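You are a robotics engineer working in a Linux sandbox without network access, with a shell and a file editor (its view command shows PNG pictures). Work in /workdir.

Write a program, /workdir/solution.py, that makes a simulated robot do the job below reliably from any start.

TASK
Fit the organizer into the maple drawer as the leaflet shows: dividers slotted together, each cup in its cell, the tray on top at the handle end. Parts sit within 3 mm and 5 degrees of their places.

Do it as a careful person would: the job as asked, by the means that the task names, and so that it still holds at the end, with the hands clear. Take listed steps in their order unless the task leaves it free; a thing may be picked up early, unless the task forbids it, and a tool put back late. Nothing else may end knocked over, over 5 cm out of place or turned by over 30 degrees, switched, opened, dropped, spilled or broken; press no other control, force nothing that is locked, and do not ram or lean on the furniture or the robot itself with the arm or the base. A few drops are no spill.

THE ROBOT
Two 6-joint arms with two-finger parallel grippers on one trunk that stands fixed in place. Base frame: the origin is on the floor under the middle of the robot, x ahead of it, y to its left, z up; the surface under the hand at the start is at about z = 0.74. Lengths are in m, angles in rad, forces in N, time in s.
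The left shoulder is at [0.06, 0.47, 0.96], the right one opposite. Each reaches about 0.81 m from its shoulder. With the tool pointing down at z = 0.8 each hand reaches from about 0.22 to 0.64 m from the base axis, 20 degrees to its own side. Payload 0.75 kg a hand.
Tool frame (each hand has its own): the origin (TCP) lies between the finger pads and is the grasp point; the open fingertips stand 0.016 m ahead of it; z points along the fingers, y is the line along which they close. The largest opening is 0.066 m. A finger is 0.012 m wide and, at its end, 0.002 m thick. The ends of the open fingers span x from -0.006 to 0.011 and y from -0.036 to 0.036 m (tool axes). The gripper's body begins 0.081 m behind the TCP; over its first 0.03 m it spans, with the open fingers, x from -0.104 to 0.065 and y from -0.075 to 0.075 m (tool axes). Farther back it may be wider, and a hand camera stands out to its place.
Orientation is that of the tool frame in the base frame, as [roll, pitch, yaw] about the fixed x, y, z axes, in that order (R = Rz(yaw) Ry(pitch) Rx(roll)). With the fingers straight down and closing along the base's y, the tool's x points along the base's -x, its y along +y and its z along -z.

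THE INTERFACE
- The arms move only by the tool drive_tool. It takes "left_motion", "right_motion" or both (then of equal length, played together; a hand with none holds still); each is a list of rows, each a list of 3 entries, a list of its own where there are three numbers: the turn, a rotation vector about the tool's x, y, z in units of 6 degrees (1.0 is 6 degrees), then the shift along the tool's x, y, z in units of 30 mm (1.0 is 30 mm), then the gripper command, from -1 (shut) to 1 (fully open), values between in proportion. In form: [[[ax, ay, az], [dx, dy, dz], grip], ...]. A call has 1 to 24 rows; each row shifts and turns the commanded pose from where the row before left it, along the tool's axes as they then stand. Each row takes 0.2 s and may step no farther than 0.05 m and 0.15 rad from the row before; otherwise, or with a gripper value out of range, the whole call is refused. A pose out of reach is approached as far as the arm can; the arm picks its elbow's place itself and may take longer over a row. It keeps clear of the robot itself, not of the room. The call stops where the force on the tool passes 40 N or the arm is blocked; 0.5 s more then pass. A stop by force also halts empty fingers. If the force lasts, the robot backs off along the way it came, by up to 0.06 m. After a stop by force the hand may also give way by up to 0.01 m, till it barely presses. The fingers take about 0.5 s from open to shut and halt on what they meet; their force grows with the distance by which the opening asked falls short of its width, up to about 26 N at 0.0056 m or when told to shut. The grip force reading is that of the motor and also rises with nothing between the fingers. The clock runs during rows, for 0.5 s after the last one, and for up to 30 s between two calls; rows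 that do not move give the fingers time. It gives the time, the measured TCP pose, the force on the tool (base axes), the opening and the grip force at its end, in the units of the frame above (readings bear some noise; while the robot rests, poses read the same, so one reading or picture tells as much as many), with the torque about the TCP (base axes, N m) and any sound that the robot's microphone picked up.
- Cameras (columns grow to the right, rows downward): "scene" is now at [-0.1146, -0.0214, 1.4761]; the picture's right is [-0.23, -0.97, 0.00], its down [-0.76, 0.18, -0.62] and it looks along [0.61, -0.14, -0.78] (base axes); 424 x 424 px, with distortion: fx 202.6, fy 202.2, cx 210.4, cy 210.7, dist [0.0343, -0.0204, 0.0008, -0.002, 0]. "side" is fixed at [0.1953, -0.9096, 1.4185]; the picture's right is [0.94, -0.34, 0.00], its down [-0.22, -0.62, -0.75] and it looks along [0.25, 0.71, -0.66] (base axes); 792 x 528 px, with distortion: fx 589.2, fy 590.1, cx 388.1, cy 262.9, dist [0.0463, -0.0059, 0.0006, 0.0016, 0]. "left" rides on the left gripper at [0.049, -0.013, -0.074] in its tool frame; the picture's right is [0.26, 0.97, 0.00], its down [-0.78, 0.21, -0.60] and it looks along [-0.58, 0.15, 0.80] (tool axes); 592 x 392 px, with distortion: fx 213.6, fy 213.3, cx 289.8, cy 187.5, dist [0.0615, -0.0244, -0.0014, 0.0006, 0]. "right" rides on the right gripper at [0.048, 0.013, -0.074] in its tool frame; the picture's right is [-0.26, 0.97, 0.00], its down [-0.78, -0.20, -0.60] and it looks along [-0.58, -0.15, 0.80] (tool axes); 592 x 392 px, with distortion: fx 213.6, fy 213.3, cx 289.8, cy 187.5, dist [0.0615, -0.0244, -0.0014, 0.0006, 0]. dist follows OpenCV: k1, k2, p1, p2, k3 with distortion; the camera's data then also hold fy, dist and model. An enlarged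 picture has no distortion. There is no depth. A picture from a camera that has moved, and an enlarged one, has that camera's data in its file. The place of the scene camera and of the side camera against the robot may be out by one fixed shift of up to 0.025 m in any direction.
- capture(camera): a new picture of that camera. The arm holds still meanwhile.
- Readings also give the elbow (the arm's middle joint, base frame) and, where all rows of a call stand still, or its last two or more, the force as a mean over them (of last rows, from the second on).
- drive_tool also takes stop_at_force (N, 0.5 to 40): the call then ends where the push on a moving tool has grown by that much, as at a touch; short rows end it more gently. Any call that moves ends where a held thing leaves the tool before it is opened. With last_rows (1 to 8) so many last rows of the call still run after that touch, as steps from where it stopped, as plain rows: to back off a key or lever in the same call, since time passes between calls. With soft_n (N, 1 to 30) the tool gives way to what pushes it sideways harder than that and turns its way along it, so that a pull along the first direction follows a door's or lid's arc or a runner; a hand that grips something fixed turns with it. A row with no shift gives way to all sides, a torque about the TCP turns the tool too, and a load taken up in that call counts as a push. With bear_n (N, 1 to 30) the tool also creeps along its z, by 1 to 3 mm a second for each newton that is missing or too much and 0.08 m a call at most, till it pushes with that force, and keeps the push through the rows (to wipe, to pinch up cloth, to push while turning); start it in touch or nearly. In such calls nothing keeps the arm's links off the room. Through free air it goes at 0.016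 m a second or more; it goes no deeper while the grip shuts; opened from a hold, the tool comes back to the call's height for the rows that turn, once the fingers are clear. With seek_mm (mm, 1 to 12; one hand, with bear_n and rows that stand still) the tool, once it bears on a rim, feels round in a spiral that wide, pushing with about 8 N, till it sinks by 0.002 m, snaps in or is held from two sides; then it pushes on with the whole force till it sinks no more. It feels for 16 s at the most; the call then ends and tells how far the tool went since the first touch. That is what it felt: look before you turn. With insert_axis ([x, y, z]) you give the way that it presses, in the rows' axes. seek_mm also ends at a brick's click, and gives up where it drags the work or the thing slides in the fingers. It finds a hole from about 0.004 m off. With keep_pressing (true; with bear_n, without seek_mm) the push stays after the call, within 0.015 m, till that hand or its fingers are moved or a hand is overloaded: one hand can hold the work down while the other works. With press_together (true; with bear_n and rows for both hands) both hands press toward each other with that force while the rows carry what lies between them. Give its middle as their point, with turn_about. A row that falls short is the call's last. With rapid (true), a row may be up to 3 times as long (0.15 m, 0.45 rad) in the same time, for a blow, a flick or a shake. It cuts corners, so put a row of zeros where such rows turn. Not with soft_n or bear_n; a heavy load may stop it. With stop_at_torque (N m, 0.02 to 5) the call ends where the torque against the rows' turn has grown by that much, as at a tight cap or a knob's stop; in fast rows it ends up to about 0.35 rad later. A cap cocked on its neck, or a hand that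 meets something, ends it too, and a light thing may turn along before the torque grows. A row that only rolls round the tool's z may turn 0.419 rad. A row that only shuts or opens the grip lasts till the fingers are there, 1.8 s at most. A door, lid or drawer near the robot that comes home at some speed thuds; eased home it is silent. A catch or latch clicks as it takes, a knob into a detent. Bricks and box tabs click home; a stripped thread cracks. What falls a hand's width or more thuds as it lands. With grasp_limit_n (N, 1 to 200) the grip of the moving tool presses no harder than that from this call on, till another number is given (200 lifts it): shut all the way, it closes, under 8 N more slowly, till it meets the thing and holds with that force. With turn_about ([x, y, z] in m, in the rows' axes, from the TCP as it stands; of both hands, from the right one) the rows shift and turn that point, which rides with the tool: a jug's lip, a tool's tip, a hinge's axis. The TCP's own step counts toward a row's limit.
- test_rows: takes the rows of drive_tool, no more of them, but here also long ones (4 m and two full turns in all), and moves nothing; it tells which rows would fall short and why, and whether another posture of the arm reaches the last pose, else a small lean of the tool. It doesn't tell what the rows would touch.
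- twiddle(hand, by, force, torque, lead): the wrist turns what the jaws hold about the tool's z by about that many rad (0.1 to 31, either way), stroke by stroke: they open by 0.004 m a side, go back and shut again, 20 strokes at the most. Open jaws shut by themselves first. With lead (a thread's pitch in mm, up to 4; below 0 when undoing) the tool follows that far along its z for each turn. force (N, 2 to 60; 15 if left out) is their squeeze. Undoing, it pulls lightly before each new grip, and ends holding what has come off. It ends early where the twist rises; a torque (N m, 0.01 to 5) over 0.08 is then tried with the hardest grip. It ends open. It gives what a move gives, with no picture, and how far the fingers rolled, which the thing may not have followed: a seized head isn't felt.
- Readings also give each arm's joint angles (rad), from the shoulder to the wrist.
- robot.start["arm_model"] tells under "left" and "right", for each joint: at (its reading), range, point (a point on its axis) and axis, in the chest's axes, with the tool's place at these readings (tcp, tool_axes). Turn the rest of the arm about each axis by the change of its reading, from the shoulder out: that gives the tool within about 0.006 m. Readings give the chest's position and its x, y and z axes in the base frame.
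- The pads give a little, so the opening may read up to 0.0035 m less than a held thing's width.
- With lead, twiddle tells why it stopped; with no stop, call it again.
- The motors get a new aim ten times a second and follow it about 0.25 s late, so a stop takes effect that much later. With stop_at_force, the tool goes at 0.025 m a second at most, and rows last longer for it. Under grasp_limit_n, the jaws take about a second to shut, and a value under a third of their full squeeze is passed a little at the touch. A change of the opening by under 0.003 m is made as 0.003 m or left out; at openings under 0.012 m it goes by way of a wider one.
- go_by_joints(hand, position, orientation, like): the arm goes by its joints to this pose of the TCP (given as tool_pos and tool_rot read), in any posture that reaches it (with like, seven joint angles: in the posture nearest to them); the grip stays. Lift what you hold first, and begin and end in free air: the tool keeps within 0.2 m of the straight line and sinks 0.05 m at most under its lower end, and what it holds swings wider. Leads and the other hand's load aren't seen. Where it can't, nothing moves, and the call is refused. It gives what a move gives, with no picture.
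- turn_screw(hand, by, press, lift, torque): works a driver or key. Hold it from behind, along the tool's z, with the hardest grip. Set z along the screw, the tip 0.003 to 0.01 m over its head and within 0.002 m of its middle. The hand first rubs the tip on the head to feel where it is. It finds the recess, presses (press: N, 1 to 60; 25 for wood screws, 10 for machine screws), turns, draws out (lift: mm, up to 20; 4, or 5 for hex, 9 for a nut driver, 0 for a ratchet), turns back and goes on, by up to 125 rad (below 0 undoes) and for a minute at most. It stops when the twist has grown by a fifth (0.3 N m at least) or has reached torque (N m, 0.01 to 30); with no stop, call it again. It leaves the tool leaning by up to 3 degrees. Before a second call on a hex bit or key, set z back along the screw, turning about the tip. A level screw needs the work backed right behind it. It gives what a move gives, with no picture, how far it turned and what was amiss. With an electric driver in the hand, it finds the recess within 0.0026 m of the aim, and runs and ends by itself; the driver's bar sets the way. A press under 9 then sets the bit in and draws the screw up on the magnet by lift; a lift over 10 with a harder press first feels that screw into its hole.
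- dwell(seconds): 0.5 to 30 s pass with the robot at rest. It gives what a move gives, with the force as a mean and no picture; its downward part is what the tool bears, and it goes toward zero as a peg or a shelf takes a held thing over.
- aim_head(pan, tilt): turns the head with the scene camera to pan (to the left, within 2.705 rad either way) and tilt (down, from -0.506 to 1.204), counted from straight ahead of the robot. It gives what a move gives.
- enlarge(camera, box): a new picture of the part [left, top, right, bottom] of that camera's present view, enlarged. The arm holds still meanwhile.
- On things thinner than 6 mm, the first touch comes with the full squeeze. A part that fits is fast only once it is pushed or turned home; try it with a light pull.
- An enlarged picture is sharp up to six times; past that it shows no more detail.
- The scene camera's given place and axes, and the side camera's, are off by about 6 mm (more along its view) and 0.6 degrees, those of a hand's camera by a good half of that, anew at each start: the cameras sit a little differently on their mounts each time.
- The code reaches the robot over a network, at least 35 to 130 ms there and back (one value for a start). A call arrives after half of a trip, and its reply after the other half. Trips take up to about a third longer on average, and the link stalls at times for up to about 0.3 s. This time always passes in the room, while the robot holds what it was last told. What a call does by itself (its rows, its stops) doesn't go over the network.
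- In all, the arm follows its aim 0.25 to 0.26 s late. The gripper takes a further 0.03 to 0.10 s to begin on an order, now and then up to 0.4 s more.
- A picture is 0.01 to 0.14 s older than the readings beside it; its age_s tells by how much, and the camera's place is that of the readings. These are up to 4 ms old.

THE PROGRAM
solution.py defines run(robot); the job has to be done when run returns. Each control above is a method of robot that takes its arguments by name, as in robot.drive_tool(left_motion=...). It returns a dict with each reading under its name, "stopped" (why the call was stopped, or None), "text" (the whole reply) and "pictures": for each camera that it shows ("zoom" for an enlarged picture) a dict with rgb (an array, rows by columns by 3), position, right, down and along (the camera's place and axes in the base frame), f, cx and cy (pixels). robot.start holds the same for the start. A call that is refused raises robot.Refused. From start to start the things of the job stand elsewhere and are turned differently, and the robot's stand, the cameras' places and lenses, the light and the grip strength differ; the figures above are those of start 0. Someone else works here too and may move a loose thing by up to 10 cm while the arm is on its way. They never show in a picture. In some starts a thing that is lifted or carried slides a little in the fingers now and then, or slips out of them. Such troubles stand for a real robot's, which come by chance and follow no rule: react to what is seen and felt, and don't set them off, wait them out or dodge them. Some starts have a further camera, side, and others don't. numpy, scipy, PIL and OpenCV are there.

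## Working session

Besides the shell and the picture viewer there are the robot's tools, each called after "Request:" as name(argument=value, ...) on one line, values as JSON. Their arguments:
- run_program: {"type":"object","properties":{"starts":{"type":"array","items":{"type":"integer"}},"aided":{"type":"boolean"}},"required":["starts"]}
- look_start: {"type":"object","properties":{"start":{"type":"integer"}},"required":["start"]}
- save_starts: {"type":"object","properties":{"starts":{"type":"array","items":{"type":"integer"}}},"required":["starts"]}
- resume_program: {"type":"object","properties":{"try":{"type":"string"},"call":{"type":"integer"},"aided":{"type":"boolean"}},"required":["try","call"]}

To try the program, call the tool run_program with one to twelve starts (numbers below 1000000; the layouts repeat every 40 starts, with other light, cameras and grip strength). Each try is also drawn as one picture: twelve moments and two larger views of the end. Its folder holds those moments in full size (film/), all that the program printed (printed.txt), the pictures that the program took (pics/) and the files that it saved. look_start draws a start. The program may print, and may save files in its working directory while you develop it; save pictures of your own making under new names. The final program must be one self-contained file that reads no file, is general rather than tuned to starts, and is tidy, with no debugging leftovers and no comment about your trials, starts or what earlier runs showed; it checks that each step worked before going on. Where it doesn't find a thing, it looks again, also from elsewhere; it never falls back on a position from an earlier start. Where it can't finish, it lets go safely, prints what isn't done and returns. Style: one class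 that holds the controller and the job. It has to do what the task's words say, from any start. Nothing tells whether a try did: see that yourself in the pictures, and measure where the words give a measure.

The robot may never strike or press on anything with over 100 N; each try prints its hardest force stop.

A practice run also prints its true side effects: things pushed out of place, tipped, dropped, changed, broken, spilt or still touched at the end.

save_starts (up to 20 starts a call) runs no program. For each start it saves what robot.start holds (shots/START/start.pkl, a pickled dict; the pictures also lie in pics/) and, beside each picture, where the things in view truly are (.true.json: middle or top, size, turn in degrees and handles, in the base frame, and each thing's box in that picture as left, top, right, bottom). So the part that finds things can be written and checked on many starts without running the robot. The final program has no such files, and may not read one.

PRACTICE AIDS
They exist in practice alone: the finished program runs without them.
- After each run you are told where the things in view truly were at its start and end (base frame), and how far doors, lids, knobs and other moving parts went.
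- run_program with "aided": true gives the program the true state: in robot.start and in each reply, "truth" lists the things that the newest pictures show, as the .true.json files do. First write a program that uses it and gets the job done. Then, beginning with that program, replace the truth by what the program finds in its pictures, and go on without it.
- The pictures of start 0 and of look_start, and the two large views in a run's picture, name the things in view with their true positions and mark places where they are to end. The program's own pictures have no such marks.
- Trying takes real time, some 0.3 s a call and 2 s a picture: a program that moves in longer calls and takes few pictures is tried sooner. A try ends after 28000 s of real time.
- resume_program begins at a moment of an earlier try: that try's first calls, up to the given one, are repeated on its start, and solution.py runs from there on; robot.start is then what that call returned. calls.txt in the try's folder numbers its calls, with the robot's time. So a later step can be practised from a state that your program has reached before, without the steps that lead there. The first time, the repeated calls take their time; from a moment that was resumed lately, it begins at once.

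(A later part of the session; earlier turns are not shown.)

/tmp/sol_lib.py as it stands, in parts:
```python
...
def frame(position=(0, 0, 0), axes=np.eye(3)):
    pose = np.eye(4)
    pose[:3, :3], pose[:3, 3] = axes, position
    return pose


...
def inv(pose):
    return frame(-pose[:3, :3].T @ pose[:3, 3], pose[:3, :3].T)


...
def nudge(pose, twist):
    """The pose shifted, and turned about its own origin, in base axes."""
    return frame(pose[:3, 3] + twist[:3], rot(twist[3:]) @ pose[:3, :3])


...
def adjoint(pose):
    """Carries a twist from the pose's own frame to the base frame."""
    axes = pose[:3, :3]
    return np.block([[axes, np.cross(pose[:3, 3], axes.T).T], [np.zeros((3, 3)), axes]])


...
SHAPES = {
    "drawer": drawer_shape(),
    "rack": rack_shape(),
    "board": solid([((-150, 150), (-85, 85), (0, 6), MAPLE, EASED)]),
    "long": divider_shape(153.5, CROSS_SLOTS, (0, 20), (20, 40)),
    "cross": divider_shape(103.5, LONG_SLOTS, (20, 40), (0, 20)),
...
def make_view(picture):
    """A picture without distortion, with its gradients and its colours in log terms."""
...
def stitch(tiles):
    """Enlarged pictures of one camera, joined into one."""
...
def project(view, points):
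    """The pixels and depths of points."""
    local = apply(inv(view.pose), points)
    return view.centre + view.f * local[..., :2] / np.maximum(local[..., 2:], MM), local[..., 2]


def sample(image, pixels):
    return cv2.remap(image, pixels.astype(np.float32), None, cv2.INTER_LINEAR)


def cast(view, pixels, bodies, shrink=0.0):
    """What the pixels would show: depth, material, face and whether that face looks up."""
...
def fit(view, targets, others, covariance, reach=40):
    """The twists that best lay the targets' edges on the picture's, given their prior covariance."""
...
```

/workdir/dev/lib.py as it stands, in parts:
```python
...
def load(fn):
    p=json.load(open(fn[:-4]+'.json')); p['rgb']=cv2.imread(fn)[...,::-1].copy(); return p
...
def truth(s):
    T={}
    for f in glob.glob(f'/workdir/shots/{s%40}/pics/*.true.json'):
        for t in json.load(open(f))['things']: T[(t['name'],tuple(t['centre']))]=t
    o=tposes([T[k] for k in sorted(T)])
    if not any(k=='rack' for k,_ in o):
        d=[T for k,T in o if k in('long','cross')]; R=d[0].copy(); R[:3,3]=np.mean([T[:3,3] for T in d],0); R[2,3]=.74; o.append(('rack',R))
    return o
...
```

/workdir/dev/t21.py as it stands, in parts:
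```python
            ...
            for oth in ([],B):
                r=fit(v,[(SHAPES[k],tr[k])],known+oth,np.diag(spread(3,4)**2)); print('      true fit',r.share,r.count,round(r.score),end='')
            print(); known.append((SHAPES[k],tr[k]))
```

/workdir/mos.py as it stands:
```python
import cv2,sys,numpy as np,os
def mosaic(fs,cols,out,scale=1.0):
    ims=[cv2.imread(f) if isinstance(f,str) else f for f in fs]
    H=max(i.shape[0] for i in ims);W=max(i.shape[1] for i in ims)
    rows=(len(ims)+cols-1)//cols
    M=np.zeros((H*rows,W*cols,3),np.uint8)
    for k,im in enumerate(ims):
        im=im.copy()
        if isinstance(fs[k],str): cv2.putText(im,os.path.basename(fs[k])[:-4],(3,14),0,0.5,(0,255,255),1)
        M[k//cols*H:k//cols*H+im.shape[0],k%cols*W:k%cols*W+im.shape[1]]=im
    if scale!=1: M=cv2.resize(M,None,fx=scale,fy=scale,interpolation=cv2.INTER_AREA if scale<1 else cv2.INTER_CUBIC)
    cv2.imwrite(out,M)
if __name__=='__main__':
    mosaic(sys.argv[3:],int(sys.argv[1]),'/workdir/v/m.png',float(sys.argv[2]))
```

View /workdir/v/plan.png

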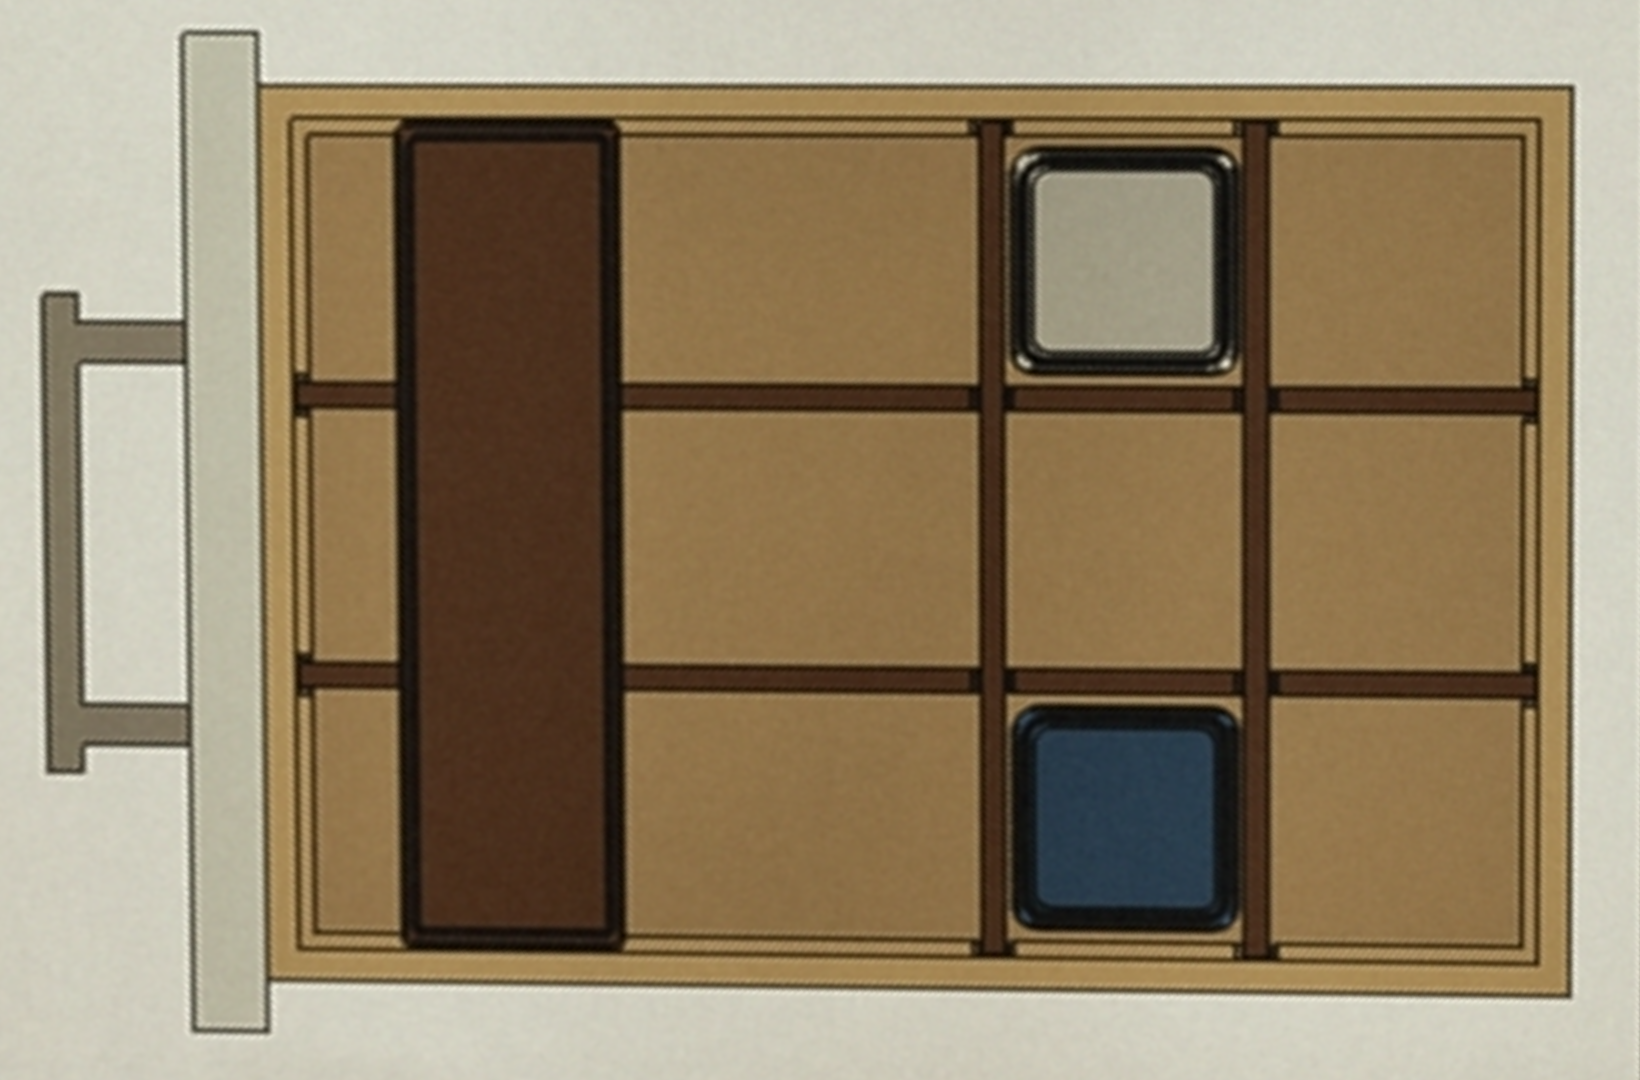

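View /workdir/runs/004_start0/pics/001_zoom.png

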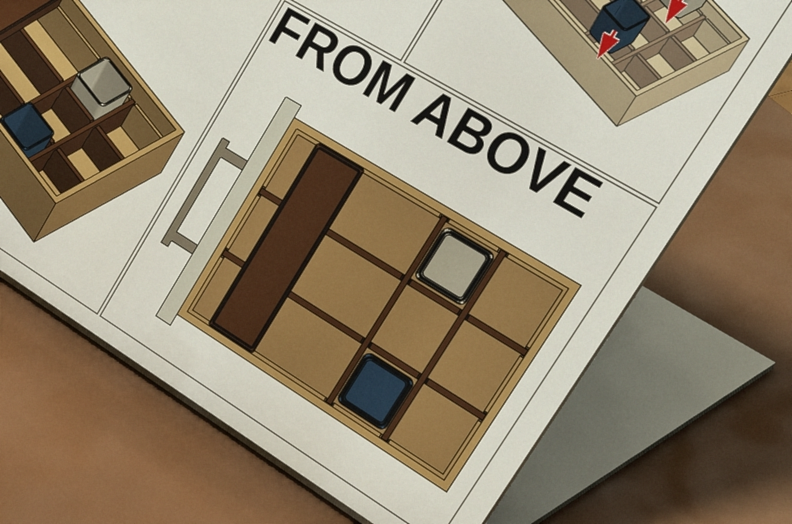

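```bash
cd /workdir && ls -la --time-style=full-iso runs/010_start*/film.png runs/010_start*/solution.py runs/010_start*/pics/009_zoom.png | awk '{print $7,$9}'; python - <<'E'
import pickle,numpy as np
for s in range(0,40,4):
    st=pickle.load(open(f'/workdir/shots/{s}/start.pkl','rb'))
    print(s,st['left_tool_pos'],st['left_tool_rot'],st['right_tool_pos'],st['right_tool_rot'],st['head pan, tilt'], 'side' in st['pictures'])
E
grep -l go_by_joints runs/*/calls.txt; head -12 runs/011_start4/calls.txt | cut -c1-200; grep -n "REPLY" runs/01*/dev.txt | cut -c1-150; python - <<'E'
import pickle
L=pickle.load(open('/workdir/runs/011_start4/log.pkl','rb'))
print(L['log'][128][2]['text']); print(L['log'][128][2].keys()); print(L['log'][43][2]['text'])
E
```

```text
00:00:00.000000000 runs/010_start0/film.png
00:00:00.000000000 runs/010_start0/pics/009_zoom.png
09:58:25.340747540 runs/010_start0/solution.py
00:00:00.000000000 runs/010_start13/film.png
00:00:00.000000000 runs/010_start13/pics/009_zoom.png
09:57:48.578782154 runs/010_start13/solution.py
00:00:00.000000000 runs/010_start14/film.png
00:00:00.000000000 runs/010_start14/pics/009_zoom.png
09:57:47.861863179 runs/010_start14/solution.py
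00:00:00.000000000 runs/010_start19/film.png
00:00:00.000000000 runs/010_start19/pics/009_zoom.png
09:57:50.018864580 runs/010_start19/solution.py
00:00:00.000000000 runs/010_start2/film.png
00:00:00.000000000 runs/010_start2/pics/009_zoom.png
09:58:27.198880089 runs/010_start2/solution.py
00:00:00.000000000 runs/010_start28/film.png
00:00:00.000000000 runs/010_start28/pics/009_zoom.png
09:58:24.904002497 runs/010_start28/solution.py
00:00:00.000000000 runs/010_start37/film.png
00:00:00.000000000 runs/010_start37/pics/009_zoom.png
09:57:48.127714024 runs/010_start37/solution.py
00:00:00.000000000 runs/010_start4/film.png
00:00:00.000000000 runs/010_start4/pics/009_zoom.png
09:58:22.128589861 runs/010_start4/solution.py
0 [0.3459, 0.0667, 0.9725] [3.122, -0.014, 3.137] [0.4311, -0.3597, 1.0432] [-3.138, -0.019, -3.14] [-0.227, 0.897] True
4 [0.325, 0.1393, 1.0047] [3.126, -0.012, 3.14] [0.3293, -0.127, 1.0028] [-3.124, -0.012, -3.136] [-0.056, 1.063] True
8 [0.2972, 0.1924, 1.0872] [3.129, -0.012, 3.138] [0.3373, -0.102, 1.0037] [-3.124, -0.012, -3.136] [-0.087, 0.784] True
12 [0.2711, 0.1021, 1.0731] [3.122, -0.009, 3.14] [0.389, -0.1484, 0.9726] [-3.127, -0.014, -3.136] [-0.202, 0.712] True
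16 [0.3388, 0.1006, 1.0442] [3.124, -0.016, 3.136] [0.3437, -0.2376, 1.0265] [-3.128, -0.012, -3.139] [-0.08, 0.834] True
20 [0.3387, 0.0994, 0.9733] [3.124, -0.014, 3.136] [0.3165, -0.158, 1.0412] [-3.126, -0.014, -3.138] [-0.183, 0.85] True
24 [0.3305, 0.2565, 1.0668] [3.129, -0.016, 3.14] [0.3374, -0.101, 0.9729] [-3.126, -0.012, -3.135] [0.003, 0.988] True
28 [0.3453, 0.0731, 0.9939] [3.122, -0.014, 3.138] [0.3664, -0.2512, 1.0156] [-3.129, -0.015, -3.138] [-0.093, 0.895] True
32 [0.2656, 0.1161, 1.0746] [3.124, -0.011, 3.138] [0.3233, -0.1435, 1.0541] [-3.128, -0.012, -3.136] [-0.028, 0.695] True
36 [0.3068, 0.1764, 1.0958] [3.126, -0.012, 3.138] [0.3428, -0.0789, 1.0015] [-3.126, -0.012, -3.135] [-0.037, 0.911] True
1 5.4 s drive_tool
2 10.8 s drive_tool
3 12.4 s drive_tool
4 13.6 s aim_head
5 13.7 s capture
6 13.8 s enlarge
7 13.8 s enlarge
8 13.9 s enlarge
9 34.0 s enlarge
10 36.0 s enlarge
11 39.4 s enlarge
12 39.7 s enlarge
146:[129] REPLY drive_tool None | time_s: 257.1 left_tool_pos: [0.3269, 0.2372, 0.7757] left_tool_rot: [-3.121, -0.423, 0.084] left_contact_force: [-1
151:[133] REPLY drive_tool None | time_s: 261.4 left_tool_pos: [0.3275, 0.2368, 0.7757] left_tool_rot: [-3.121, -0.424, 0.083] left_contact_force: [0.
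time_s: 257.1
left_tool_pos: [0.3269, 0.2372, 0.7757]
left_tool_rot: [-3.121, -0.423, 0.084]
left_contact_force: [-1.8, 3.0, 7.0]
left_torque: [0.0, 0.71, -0.05]
left_grip_width: 0.0262
left_gripper_force: 0.2
left_joint angles: [0.92, 0.358, 0.0, 2.276, -0.932, 0.463, -1.297]
left_elbow: [0.1571, 0.3418, 1.22]
left hand out of reach, approached as far as the arm can: row 1 (row 1: the arm would meet the robot's body; short by 0.009 m and 0.017 rad)
right_tool_pos: [0.3352, -0.457, 1.1022]
right_tool_rot: [2.342, 0.304, 3.012]
right_contact_force: [1.6, -0.5, -0.3]
right_torque: [-0.01, -0.01, 0.02]
right_grip_width: 0.0659
right_gripper_force: 0.1
right_joint angles: [-0.522, -0.363, 0.0, 2.021, 0.836, 1.593, -0.552]
right_elbow: [0.016, -0.4449, 1.262]
left joints allow a turn about the tool's z of: [0.0, -4.363]
chest position: [-0.0001, -0.0, 0.9599]
chest axes: [[1.0, 0.0, 0.0], [0.0, 1.0, 0.0], [0.0, 0.0, 1.0]]
head pan, tilt: [-0.119, 0.852]
dict_keys(['stopped', 'text', 'time_s', 'left_tool_pos', 'left_tool_rot', 'left_contact_force', 'left_torque', 'left_grip_width', 'left_gripper_force', 'left_joint angles', 'left_elbow', 'left hand out of reach, approached as far as the arm can', 'right_tool_pos', 'right_tool_rot', 'right_contact_force', 'right_torque', 'right_grip_width', 'right_gripper_force', 'right_joint angles', 'right_elbow', "left joints allow a turn about the tool's z of", 'chest position', 'chest axes', 'head pan, tilt', 'truth', 'pictures'])
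time_s: 124.3
left_tool_pos: [0.3976, 0.3196, 0.897]
left_tool_rot: [3.114, -0.246, 0.071]
left_contact_force: [-1.1, -0.7, -5.7]
left_mean force: [-0.5, -0.44, -5.21]
left_torque: [0.01, -0.08, 0.04]
left_grip_width: 0.0054
left_gripper_force: 24.5
left_joint angles: [0.475, 0.051, 0.0, 2.105, -0.15, 0.764, -2.503]
left_elbow: [0.127, 0.4361, 1.257]
right_tool_pos: [0.3356, -0.4571, 1.1016]
right_tool_rot: [2.342, 0.3, 3.014]
right_contact_force: [2.9, -1.1, -0.3]
right_mean force: [2.41, -1.02, 0.28]
right_torque: [0.0, 0.04, 0.0]
right_grip_width: 0.0659
right_gripper_force: 0.1
right_joint angles: [-0.52, -0.358, 0.0, 2.019, 0.834, 1.593, -0.552]
right_elbow: [0.0171, -0.446, 1.2619]
left joints allow a turn about the tool's z of: [0.524, -5.585]
chest position: [-0.0001, -0.0, 0.9599]
chest axes: [[1.0, 0.0, 0.0], [0.0, 1.0, 0.0], [0.0, 0.0, 1.0]]
head pan, tilt: [-0.119, 0.852]
```

```bash
cd /workdir/dev && sed -i "s/print('      true fit',r.share,r.count,round(r.score),end='')/print('      true fit',*((r.share,r.count,round(r.score)) if r else ()),end='')/" t21.py && timeout 500 python t21.py 2>&1 | cut -c1-150 | grep -v board
```

```text
010_start0 [0.922]
   blue 0.5 0.86(4,0,3) 0.80(1,0,33) 0.77(4,0,-17) 0.76(1,0,43) 0.57(164,597,-37)
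      true fit [0.778] [18] 19      true fit [0.667] [15] 14
   white 0.6 0.45(7,-2,6) 0.41(404,631,6) 0.41(342,778,26) 0.40(424,797,-24) 0.39(370,620,-4)
      true fit [0.912] [34] 32      true fit [0.821] [28] 25
   tray 3.0 0.71(-2,4,-2) 0.48(51,6,-2) 0.45(387,843,-26) 0.38(-142,943,-2) 0.34(276,279,-78)
      true fit [0.863] [102] 63      true fit [0.864] [88] 53
010_start2 [0.884]
   blue 0.8 0.78(6,1,8) 0.75(6,-2,-12) 0.75(6,-2,28) 0.74(0,-4,-42) 0.72(9,1,-22)
      true fit [0.917] [12] 12      true fit
   white 0.9 0.42(1,4,-1) 0.38(277,756,19) 0.37(1,1,19) 0.37(336,779,-31) 0.35(322,598,-41)
      true fit [0.826] [23] 22      true fit [0.75] [16] 18
   tray 4.8 0.65(4,-0,2) 0.47(-262,73,-82) 0.41(45,-6,2) 0.40(-262,-27,-82) 0.37(253,-293,6)
      true fit [0.912] [80] 57      true fit [0.886] [70] 48
010_start4 [0.89]
   blue 0.8 0.88(-1,0,-19) 0.85(2,-3,1) 0.81(2,0,21) 0.77(-1,0,41) 0.59(135,756,-39)
      true fit [0.941] [17] 19      true fit [1.] [13] 17
   white 0.9 0.43(395,835,0) 0.41(342,812,30) 0.40(415,835,-30) 0.40(331,798,-30) 0.38(410,835,-20)
      true fit [0.854] [41] 35      true fit [0.818] [33] 30
   tray 3.8 0.81(-7,-1,0) 0.48(330,897,-72) 0.44(46,60,0) 0.41(347,-352,-52) 0.40(374,286,20)
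      true fit [0.831] [71] 46      true fit [0.647] [34] 26
010_start13 [0.921]
   blue 0.5 0.87(4,-2,-7) 0.83(4,-5,13) 0.77(4,-2,-37) 0.75(1,1,23) 0.58(241,750,3)
      true fit [0.8] [20] 20      true fit [0.833] [18] 18
   white 0.5 0.45(4,-1,16) 0.43(429,568,6) 0.43(4,2,-24) 0.42(379,712,-34) 0.40(443,737,6)
      true fit [0.889] [27] 27      true fit [0.92] [25] 26
   tray 2.5 0.75(-0,4,0) 0.46(35,4,0) 0.39(383,902,-24) 0.37(-114,976,0) 0.34(-246,663,88)
      true fit [0.899] [79] 51      true fit [0.843] [83] 50
010_start14 [0.905]
   blue 0.8 0.88(4,4,-15) 0.85(4,1,-5) 0.81(4,4,-35) 0.81(4,1,25) 0.57(224,725,-35)
      true fit [0.824] [17] 17      true fit [0.929] [14] 17
   white 0.5 0.42(1,2,-6) 0.41(6,-1,14) 0.41(6,2,-36) 0.39(330,737,44) 0.38(319,746,14)
      true fit [0.64] [25] 18      true fit [0.5] [24] 16
   tray 2.7 0.49(3,10,-5) 0.40(349,-364,15) 0.38(366,906,-1) 0.37(308,361,-65) 0.36(372,964,15)
      true fit [0.907] [86] 54      true fit [0.904] [83] 53
010_start19 [0.891]
   blue 0.5 0.71(-4,-1,45) 0.69(1,2,-25) 0.62(1,2,15) 0.62(7,-1,-5) 0.58(-247,-49,-25)
      true fit      true fit
   white 0.9 0.49(-3,2,-11) 0.45(-6,-1,-1) 0.45(-3,-1,29) 0.41(423,608,19) 0.39(-0,-1,-41)
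      true fit [0.68] [50] 33      true fit [0.756] [45] 35
   tray 4.4 0.74(-3,2,-2) 0.63(-3,2,-6) 0.37(0,-98,-2) 0.34(272,871,-66) 0.34(-169,520,-2)
      true fit [0.782] [110] 61      true fit [0.758] [91] 50
010_start28 [0.922]
   blue 0.8 0.79(2,0,-11) 0.78(5,-3,-1) 0.75(2,0,29) 0.73(5,-3,-31) 0.61(143,789,-41)
      true fit [0.923] [13] 15      true fit [0.929] [14] 15
   white 0.9 0.43(5,-1,-9) 0.42(255,737,-9) 0.40(284,582,-39) 0.40(261,574,41) 0.40(340,754,11)
      true fit [0.647] [17] 13      true fit [0.765] [17] 16
   tray 3.4 0.72(-2,3,0) 0.48(-58,8,0) 0.43(305,851,-16) 0.36(-213,1001,8) 0.36(106,1123,8)
      true fit [0.816] [76] 51      true fit [0.812] [64] 40
010_start37 [0.827]
   blue 0.8 0.90(4,-0,-2) 0.83(2,-0,-22) 0.83(4,-0,8) 0.80(4,-0,28) 0.77(2,-0,-42)
      true fit [0.917] [24] 27      true fit [0.895] [19] 21
   white 0.8 0.53(5,-1,-8) 0.43(5,-1,42) 0.42(5,2,-28) 0.39(332,829,12) 0.39(-0,-1,12)
      true fit [0.837] [43] 36      true fit [0.643] [42] 26
   tray 4.2 0.55(-1,-2,1) 0.38(359,270,17) 0.36(274,-265,25) 0.36(356,887,9) 0.35(-150,144,33)
      true fit [0.817] [82] 48      true fit [0.838] [80] 50
011_start4 [0.879]
   blue 0.8 0.86(-1,0,-19) 0.85(2,-3,1) 0.81(2,-3,21) 0.79(-1,0,41) 0.58(135,755,-39)
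      true fit [0.882] [17] 19      true fit [1.] [13] 17
   white 0.8 0.42(325,806,20) 0.41(387,832,0) 0.41(412,835,-30) 0.41(331,798,-30) 0.40(412,835,-20)
      true fit [0.875] [40] 36      true fit [0.818] [33] 30
   tray 4.2 0.80(-7,-1,0) 0.49(330,897,-72) 0.44(43,57,0) 0.42(350,-355,-52) 0.41(374,286,20)
      true fit [0.87] [69] 43      true fit [0.759] [58] 35
```

```bash
cd /workdir/dev && cat > t23.py <<'E'
from lib import *
np.set_printoptions(precision=2)
runs=[(f'010_start{s}',s,(7,8,9)) for s in (0,2,4,13,14,19,28,37)]+[('011_start4',4,(8,9,10))]
ims=[]
for d,s,ks in runs:
    p=stitch([load(f'/workdir/runs/{d}/pics/{k:03d}_zoom.png') for k in ks]); v=make_view(p); tr=dict(truth(s))
    G=adjoint(frame(-tr['drawer'][:3,3]))@adjoint(v.pose)
    for it in range(2):
        r=fit(v,[(SHAPES['drawer'],tr['drawer'])],[],G@np.diag(np.square([.018]*3+[.008]*3))@G.T); v.pose=tr['drawer']@inv(nudge(tr['drawer'],r.twist))@v.pose
    pts=np.array(list(product(np.linspace(.3,.8,30),np.linspace(-.7,.55,60),[.74])))
    tab=np.median(sample(v.look,project(v,pts)[0][None])[0],0); L=v.look-tab
    px=np.dstack(np.indices(v.free.shape)[::-1])[::2,::2].reshape(-1,2)
    B=[(SHAPES[k],T) for k,T in truth(s)]
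    dep,mat,face,top=cast(v,px,B); Ls=L[::2,::2].reshape(-1,3)
    print(d,tab)
    for i,(k,T) in enumerate(truth(s)):
        if k in('white','blue','tray'): print('   ',k,*np.percentile(Ls[face//3==i],[15,50,85],axis=0).T)
    im=(v.rgb[...,::-1]*.5).astype(np.uint8)
    im[(L[...,2]>.12)&(L[...,2]<.6)&(L[...,0]>-.2)&(np.abs(L[...,1]-.02)<.05)]=(0,255,255); ims.append(im)
mosaic(ims[:8],2,'/workdir/v/m.png',0.6)
E
python t23.py
```

```text
010_start0 [ 4.71  0.31 -2.67]
    blue [-1.01 -0.48 -0.08] [-0.03  0.01  0.03] [0.61 1.29 1.69]
    tray [-1.02 -0.51 -0.29] [-0.07 -0.05 -0.02] [-0.08  0.06  0.16]
    white [-0.2   0.19  0.57] [0.01 0.02 0.03] [0.21 0.26 0.39]
010_start2 [ 4.69  0.32 -2.65]
    blue [-0.72 -0.31 -0.01] [-0.03 -0.    0.02] [0.62 1.13 1.44]
    tray [-0.86 -0.4  -0.23] [-0.08 -0.06 -0.04] [-0.07  0.03  0.12]
    white [-0.22  0.19  0.51] [-0.01  0.    0.02] [0.18 0.28 0.41]
010_start4 [ 4.65  0.29 -2.66]
    blue [-0.94 -0.5  -0.02] [-0.04 -0.    0.03] [0.69 1.22 1.84]
    tray [-1.16 -0.52 -0.31] [-0.07 -0.06 -0.03] [-0.01  0.09  0.22]
    white [-0.15  0.29  0.64] [0.01 0.03 0.04] [0.19 0.27 0.45]
010_start13 [ 4.87  0.3  -2.78]
    blue [-1.03 -0.62 -0.19] [-0.01  0.    0.02] [0.51 1.16 1.7 ]
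    tray [-1.04 -0.73 -0.44] [-0.07 -0.05 -0.02] [-0.07  0.03  0.11]
    white [-0.31  0.16  0.5 ] [-0.01  0.02  0.02] [0.21 0.27 0.37]
010_start14 [ 4.65  0.3  -2.33]
    blue [-1.05 -0.49 -0.02] [-0.03  0.03  0.06] [0.61 1.22 1.96]
    tray [-0.81 -0.48 -0.27] [-0.07 -0.05 -0.01] [0.   0.17 0.25]
    white [-0.05  0.26  0.62] [0.04 0.05 0.06] [0.11 0.21 0.4 ]
010_start19 [ 4.97  0.31 -2.67]
    blue [-1.12 -0.77 -0.04] [-0.05 -0.01  0.02] [0.5  1.14 1.76]
    tray [-1.35 -0.45 -0.25] [-0.1  -0.07 -0.04] [-0.01  0.06  0.13]
    white [-0.76 -0.14  0.39] [-0.05 -0.01  0.02] [0.19 0.32 0.56]
010_start28 [ 4.84  0.32 -2.73]
    blue [-0.85 -0.51 -0.13] [-0.03 -0.    0.02] [0.54 1.16 1.63]
    tray [-1.14 -0.5  -0.3 ] [-0.08 -0.06 -0.03] [-0.05  0.1   0.19]
    white [-0.66  0.02  0.39] [-0.02  0.01  0.02] [0.23 0.29 0.41]
010_start37 [ 4.59  0.25 -2.65]
    blue [-1.06 -0.53 -0.06] [-0.02  0.02  0.06] [0.59 1.21 1.94]
    tray [-0.74 -0.37 -0.14] [-0.07 -0.05 -0.03] [0.07 0.18 0.25]
    white [-0.31  0.1   0.61] [0.03 0.06 0.07] [0.15 0.28 0.49]
011_start4 [ 4.64  0.29 -2.66]
    blue [-0.9 -0.5 -0. ] [-0.04 -0.    0.03] [0.7  1.22 1.82]
    tray [-1.16 -0.53 -0.31] [-0.07 -0.06 -0.03] [-0.02  0.09  0.22]
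    white [-0.13  0.3   0.66] [0.01 0.03 0.04] [0.19 0.28 0.44]
```

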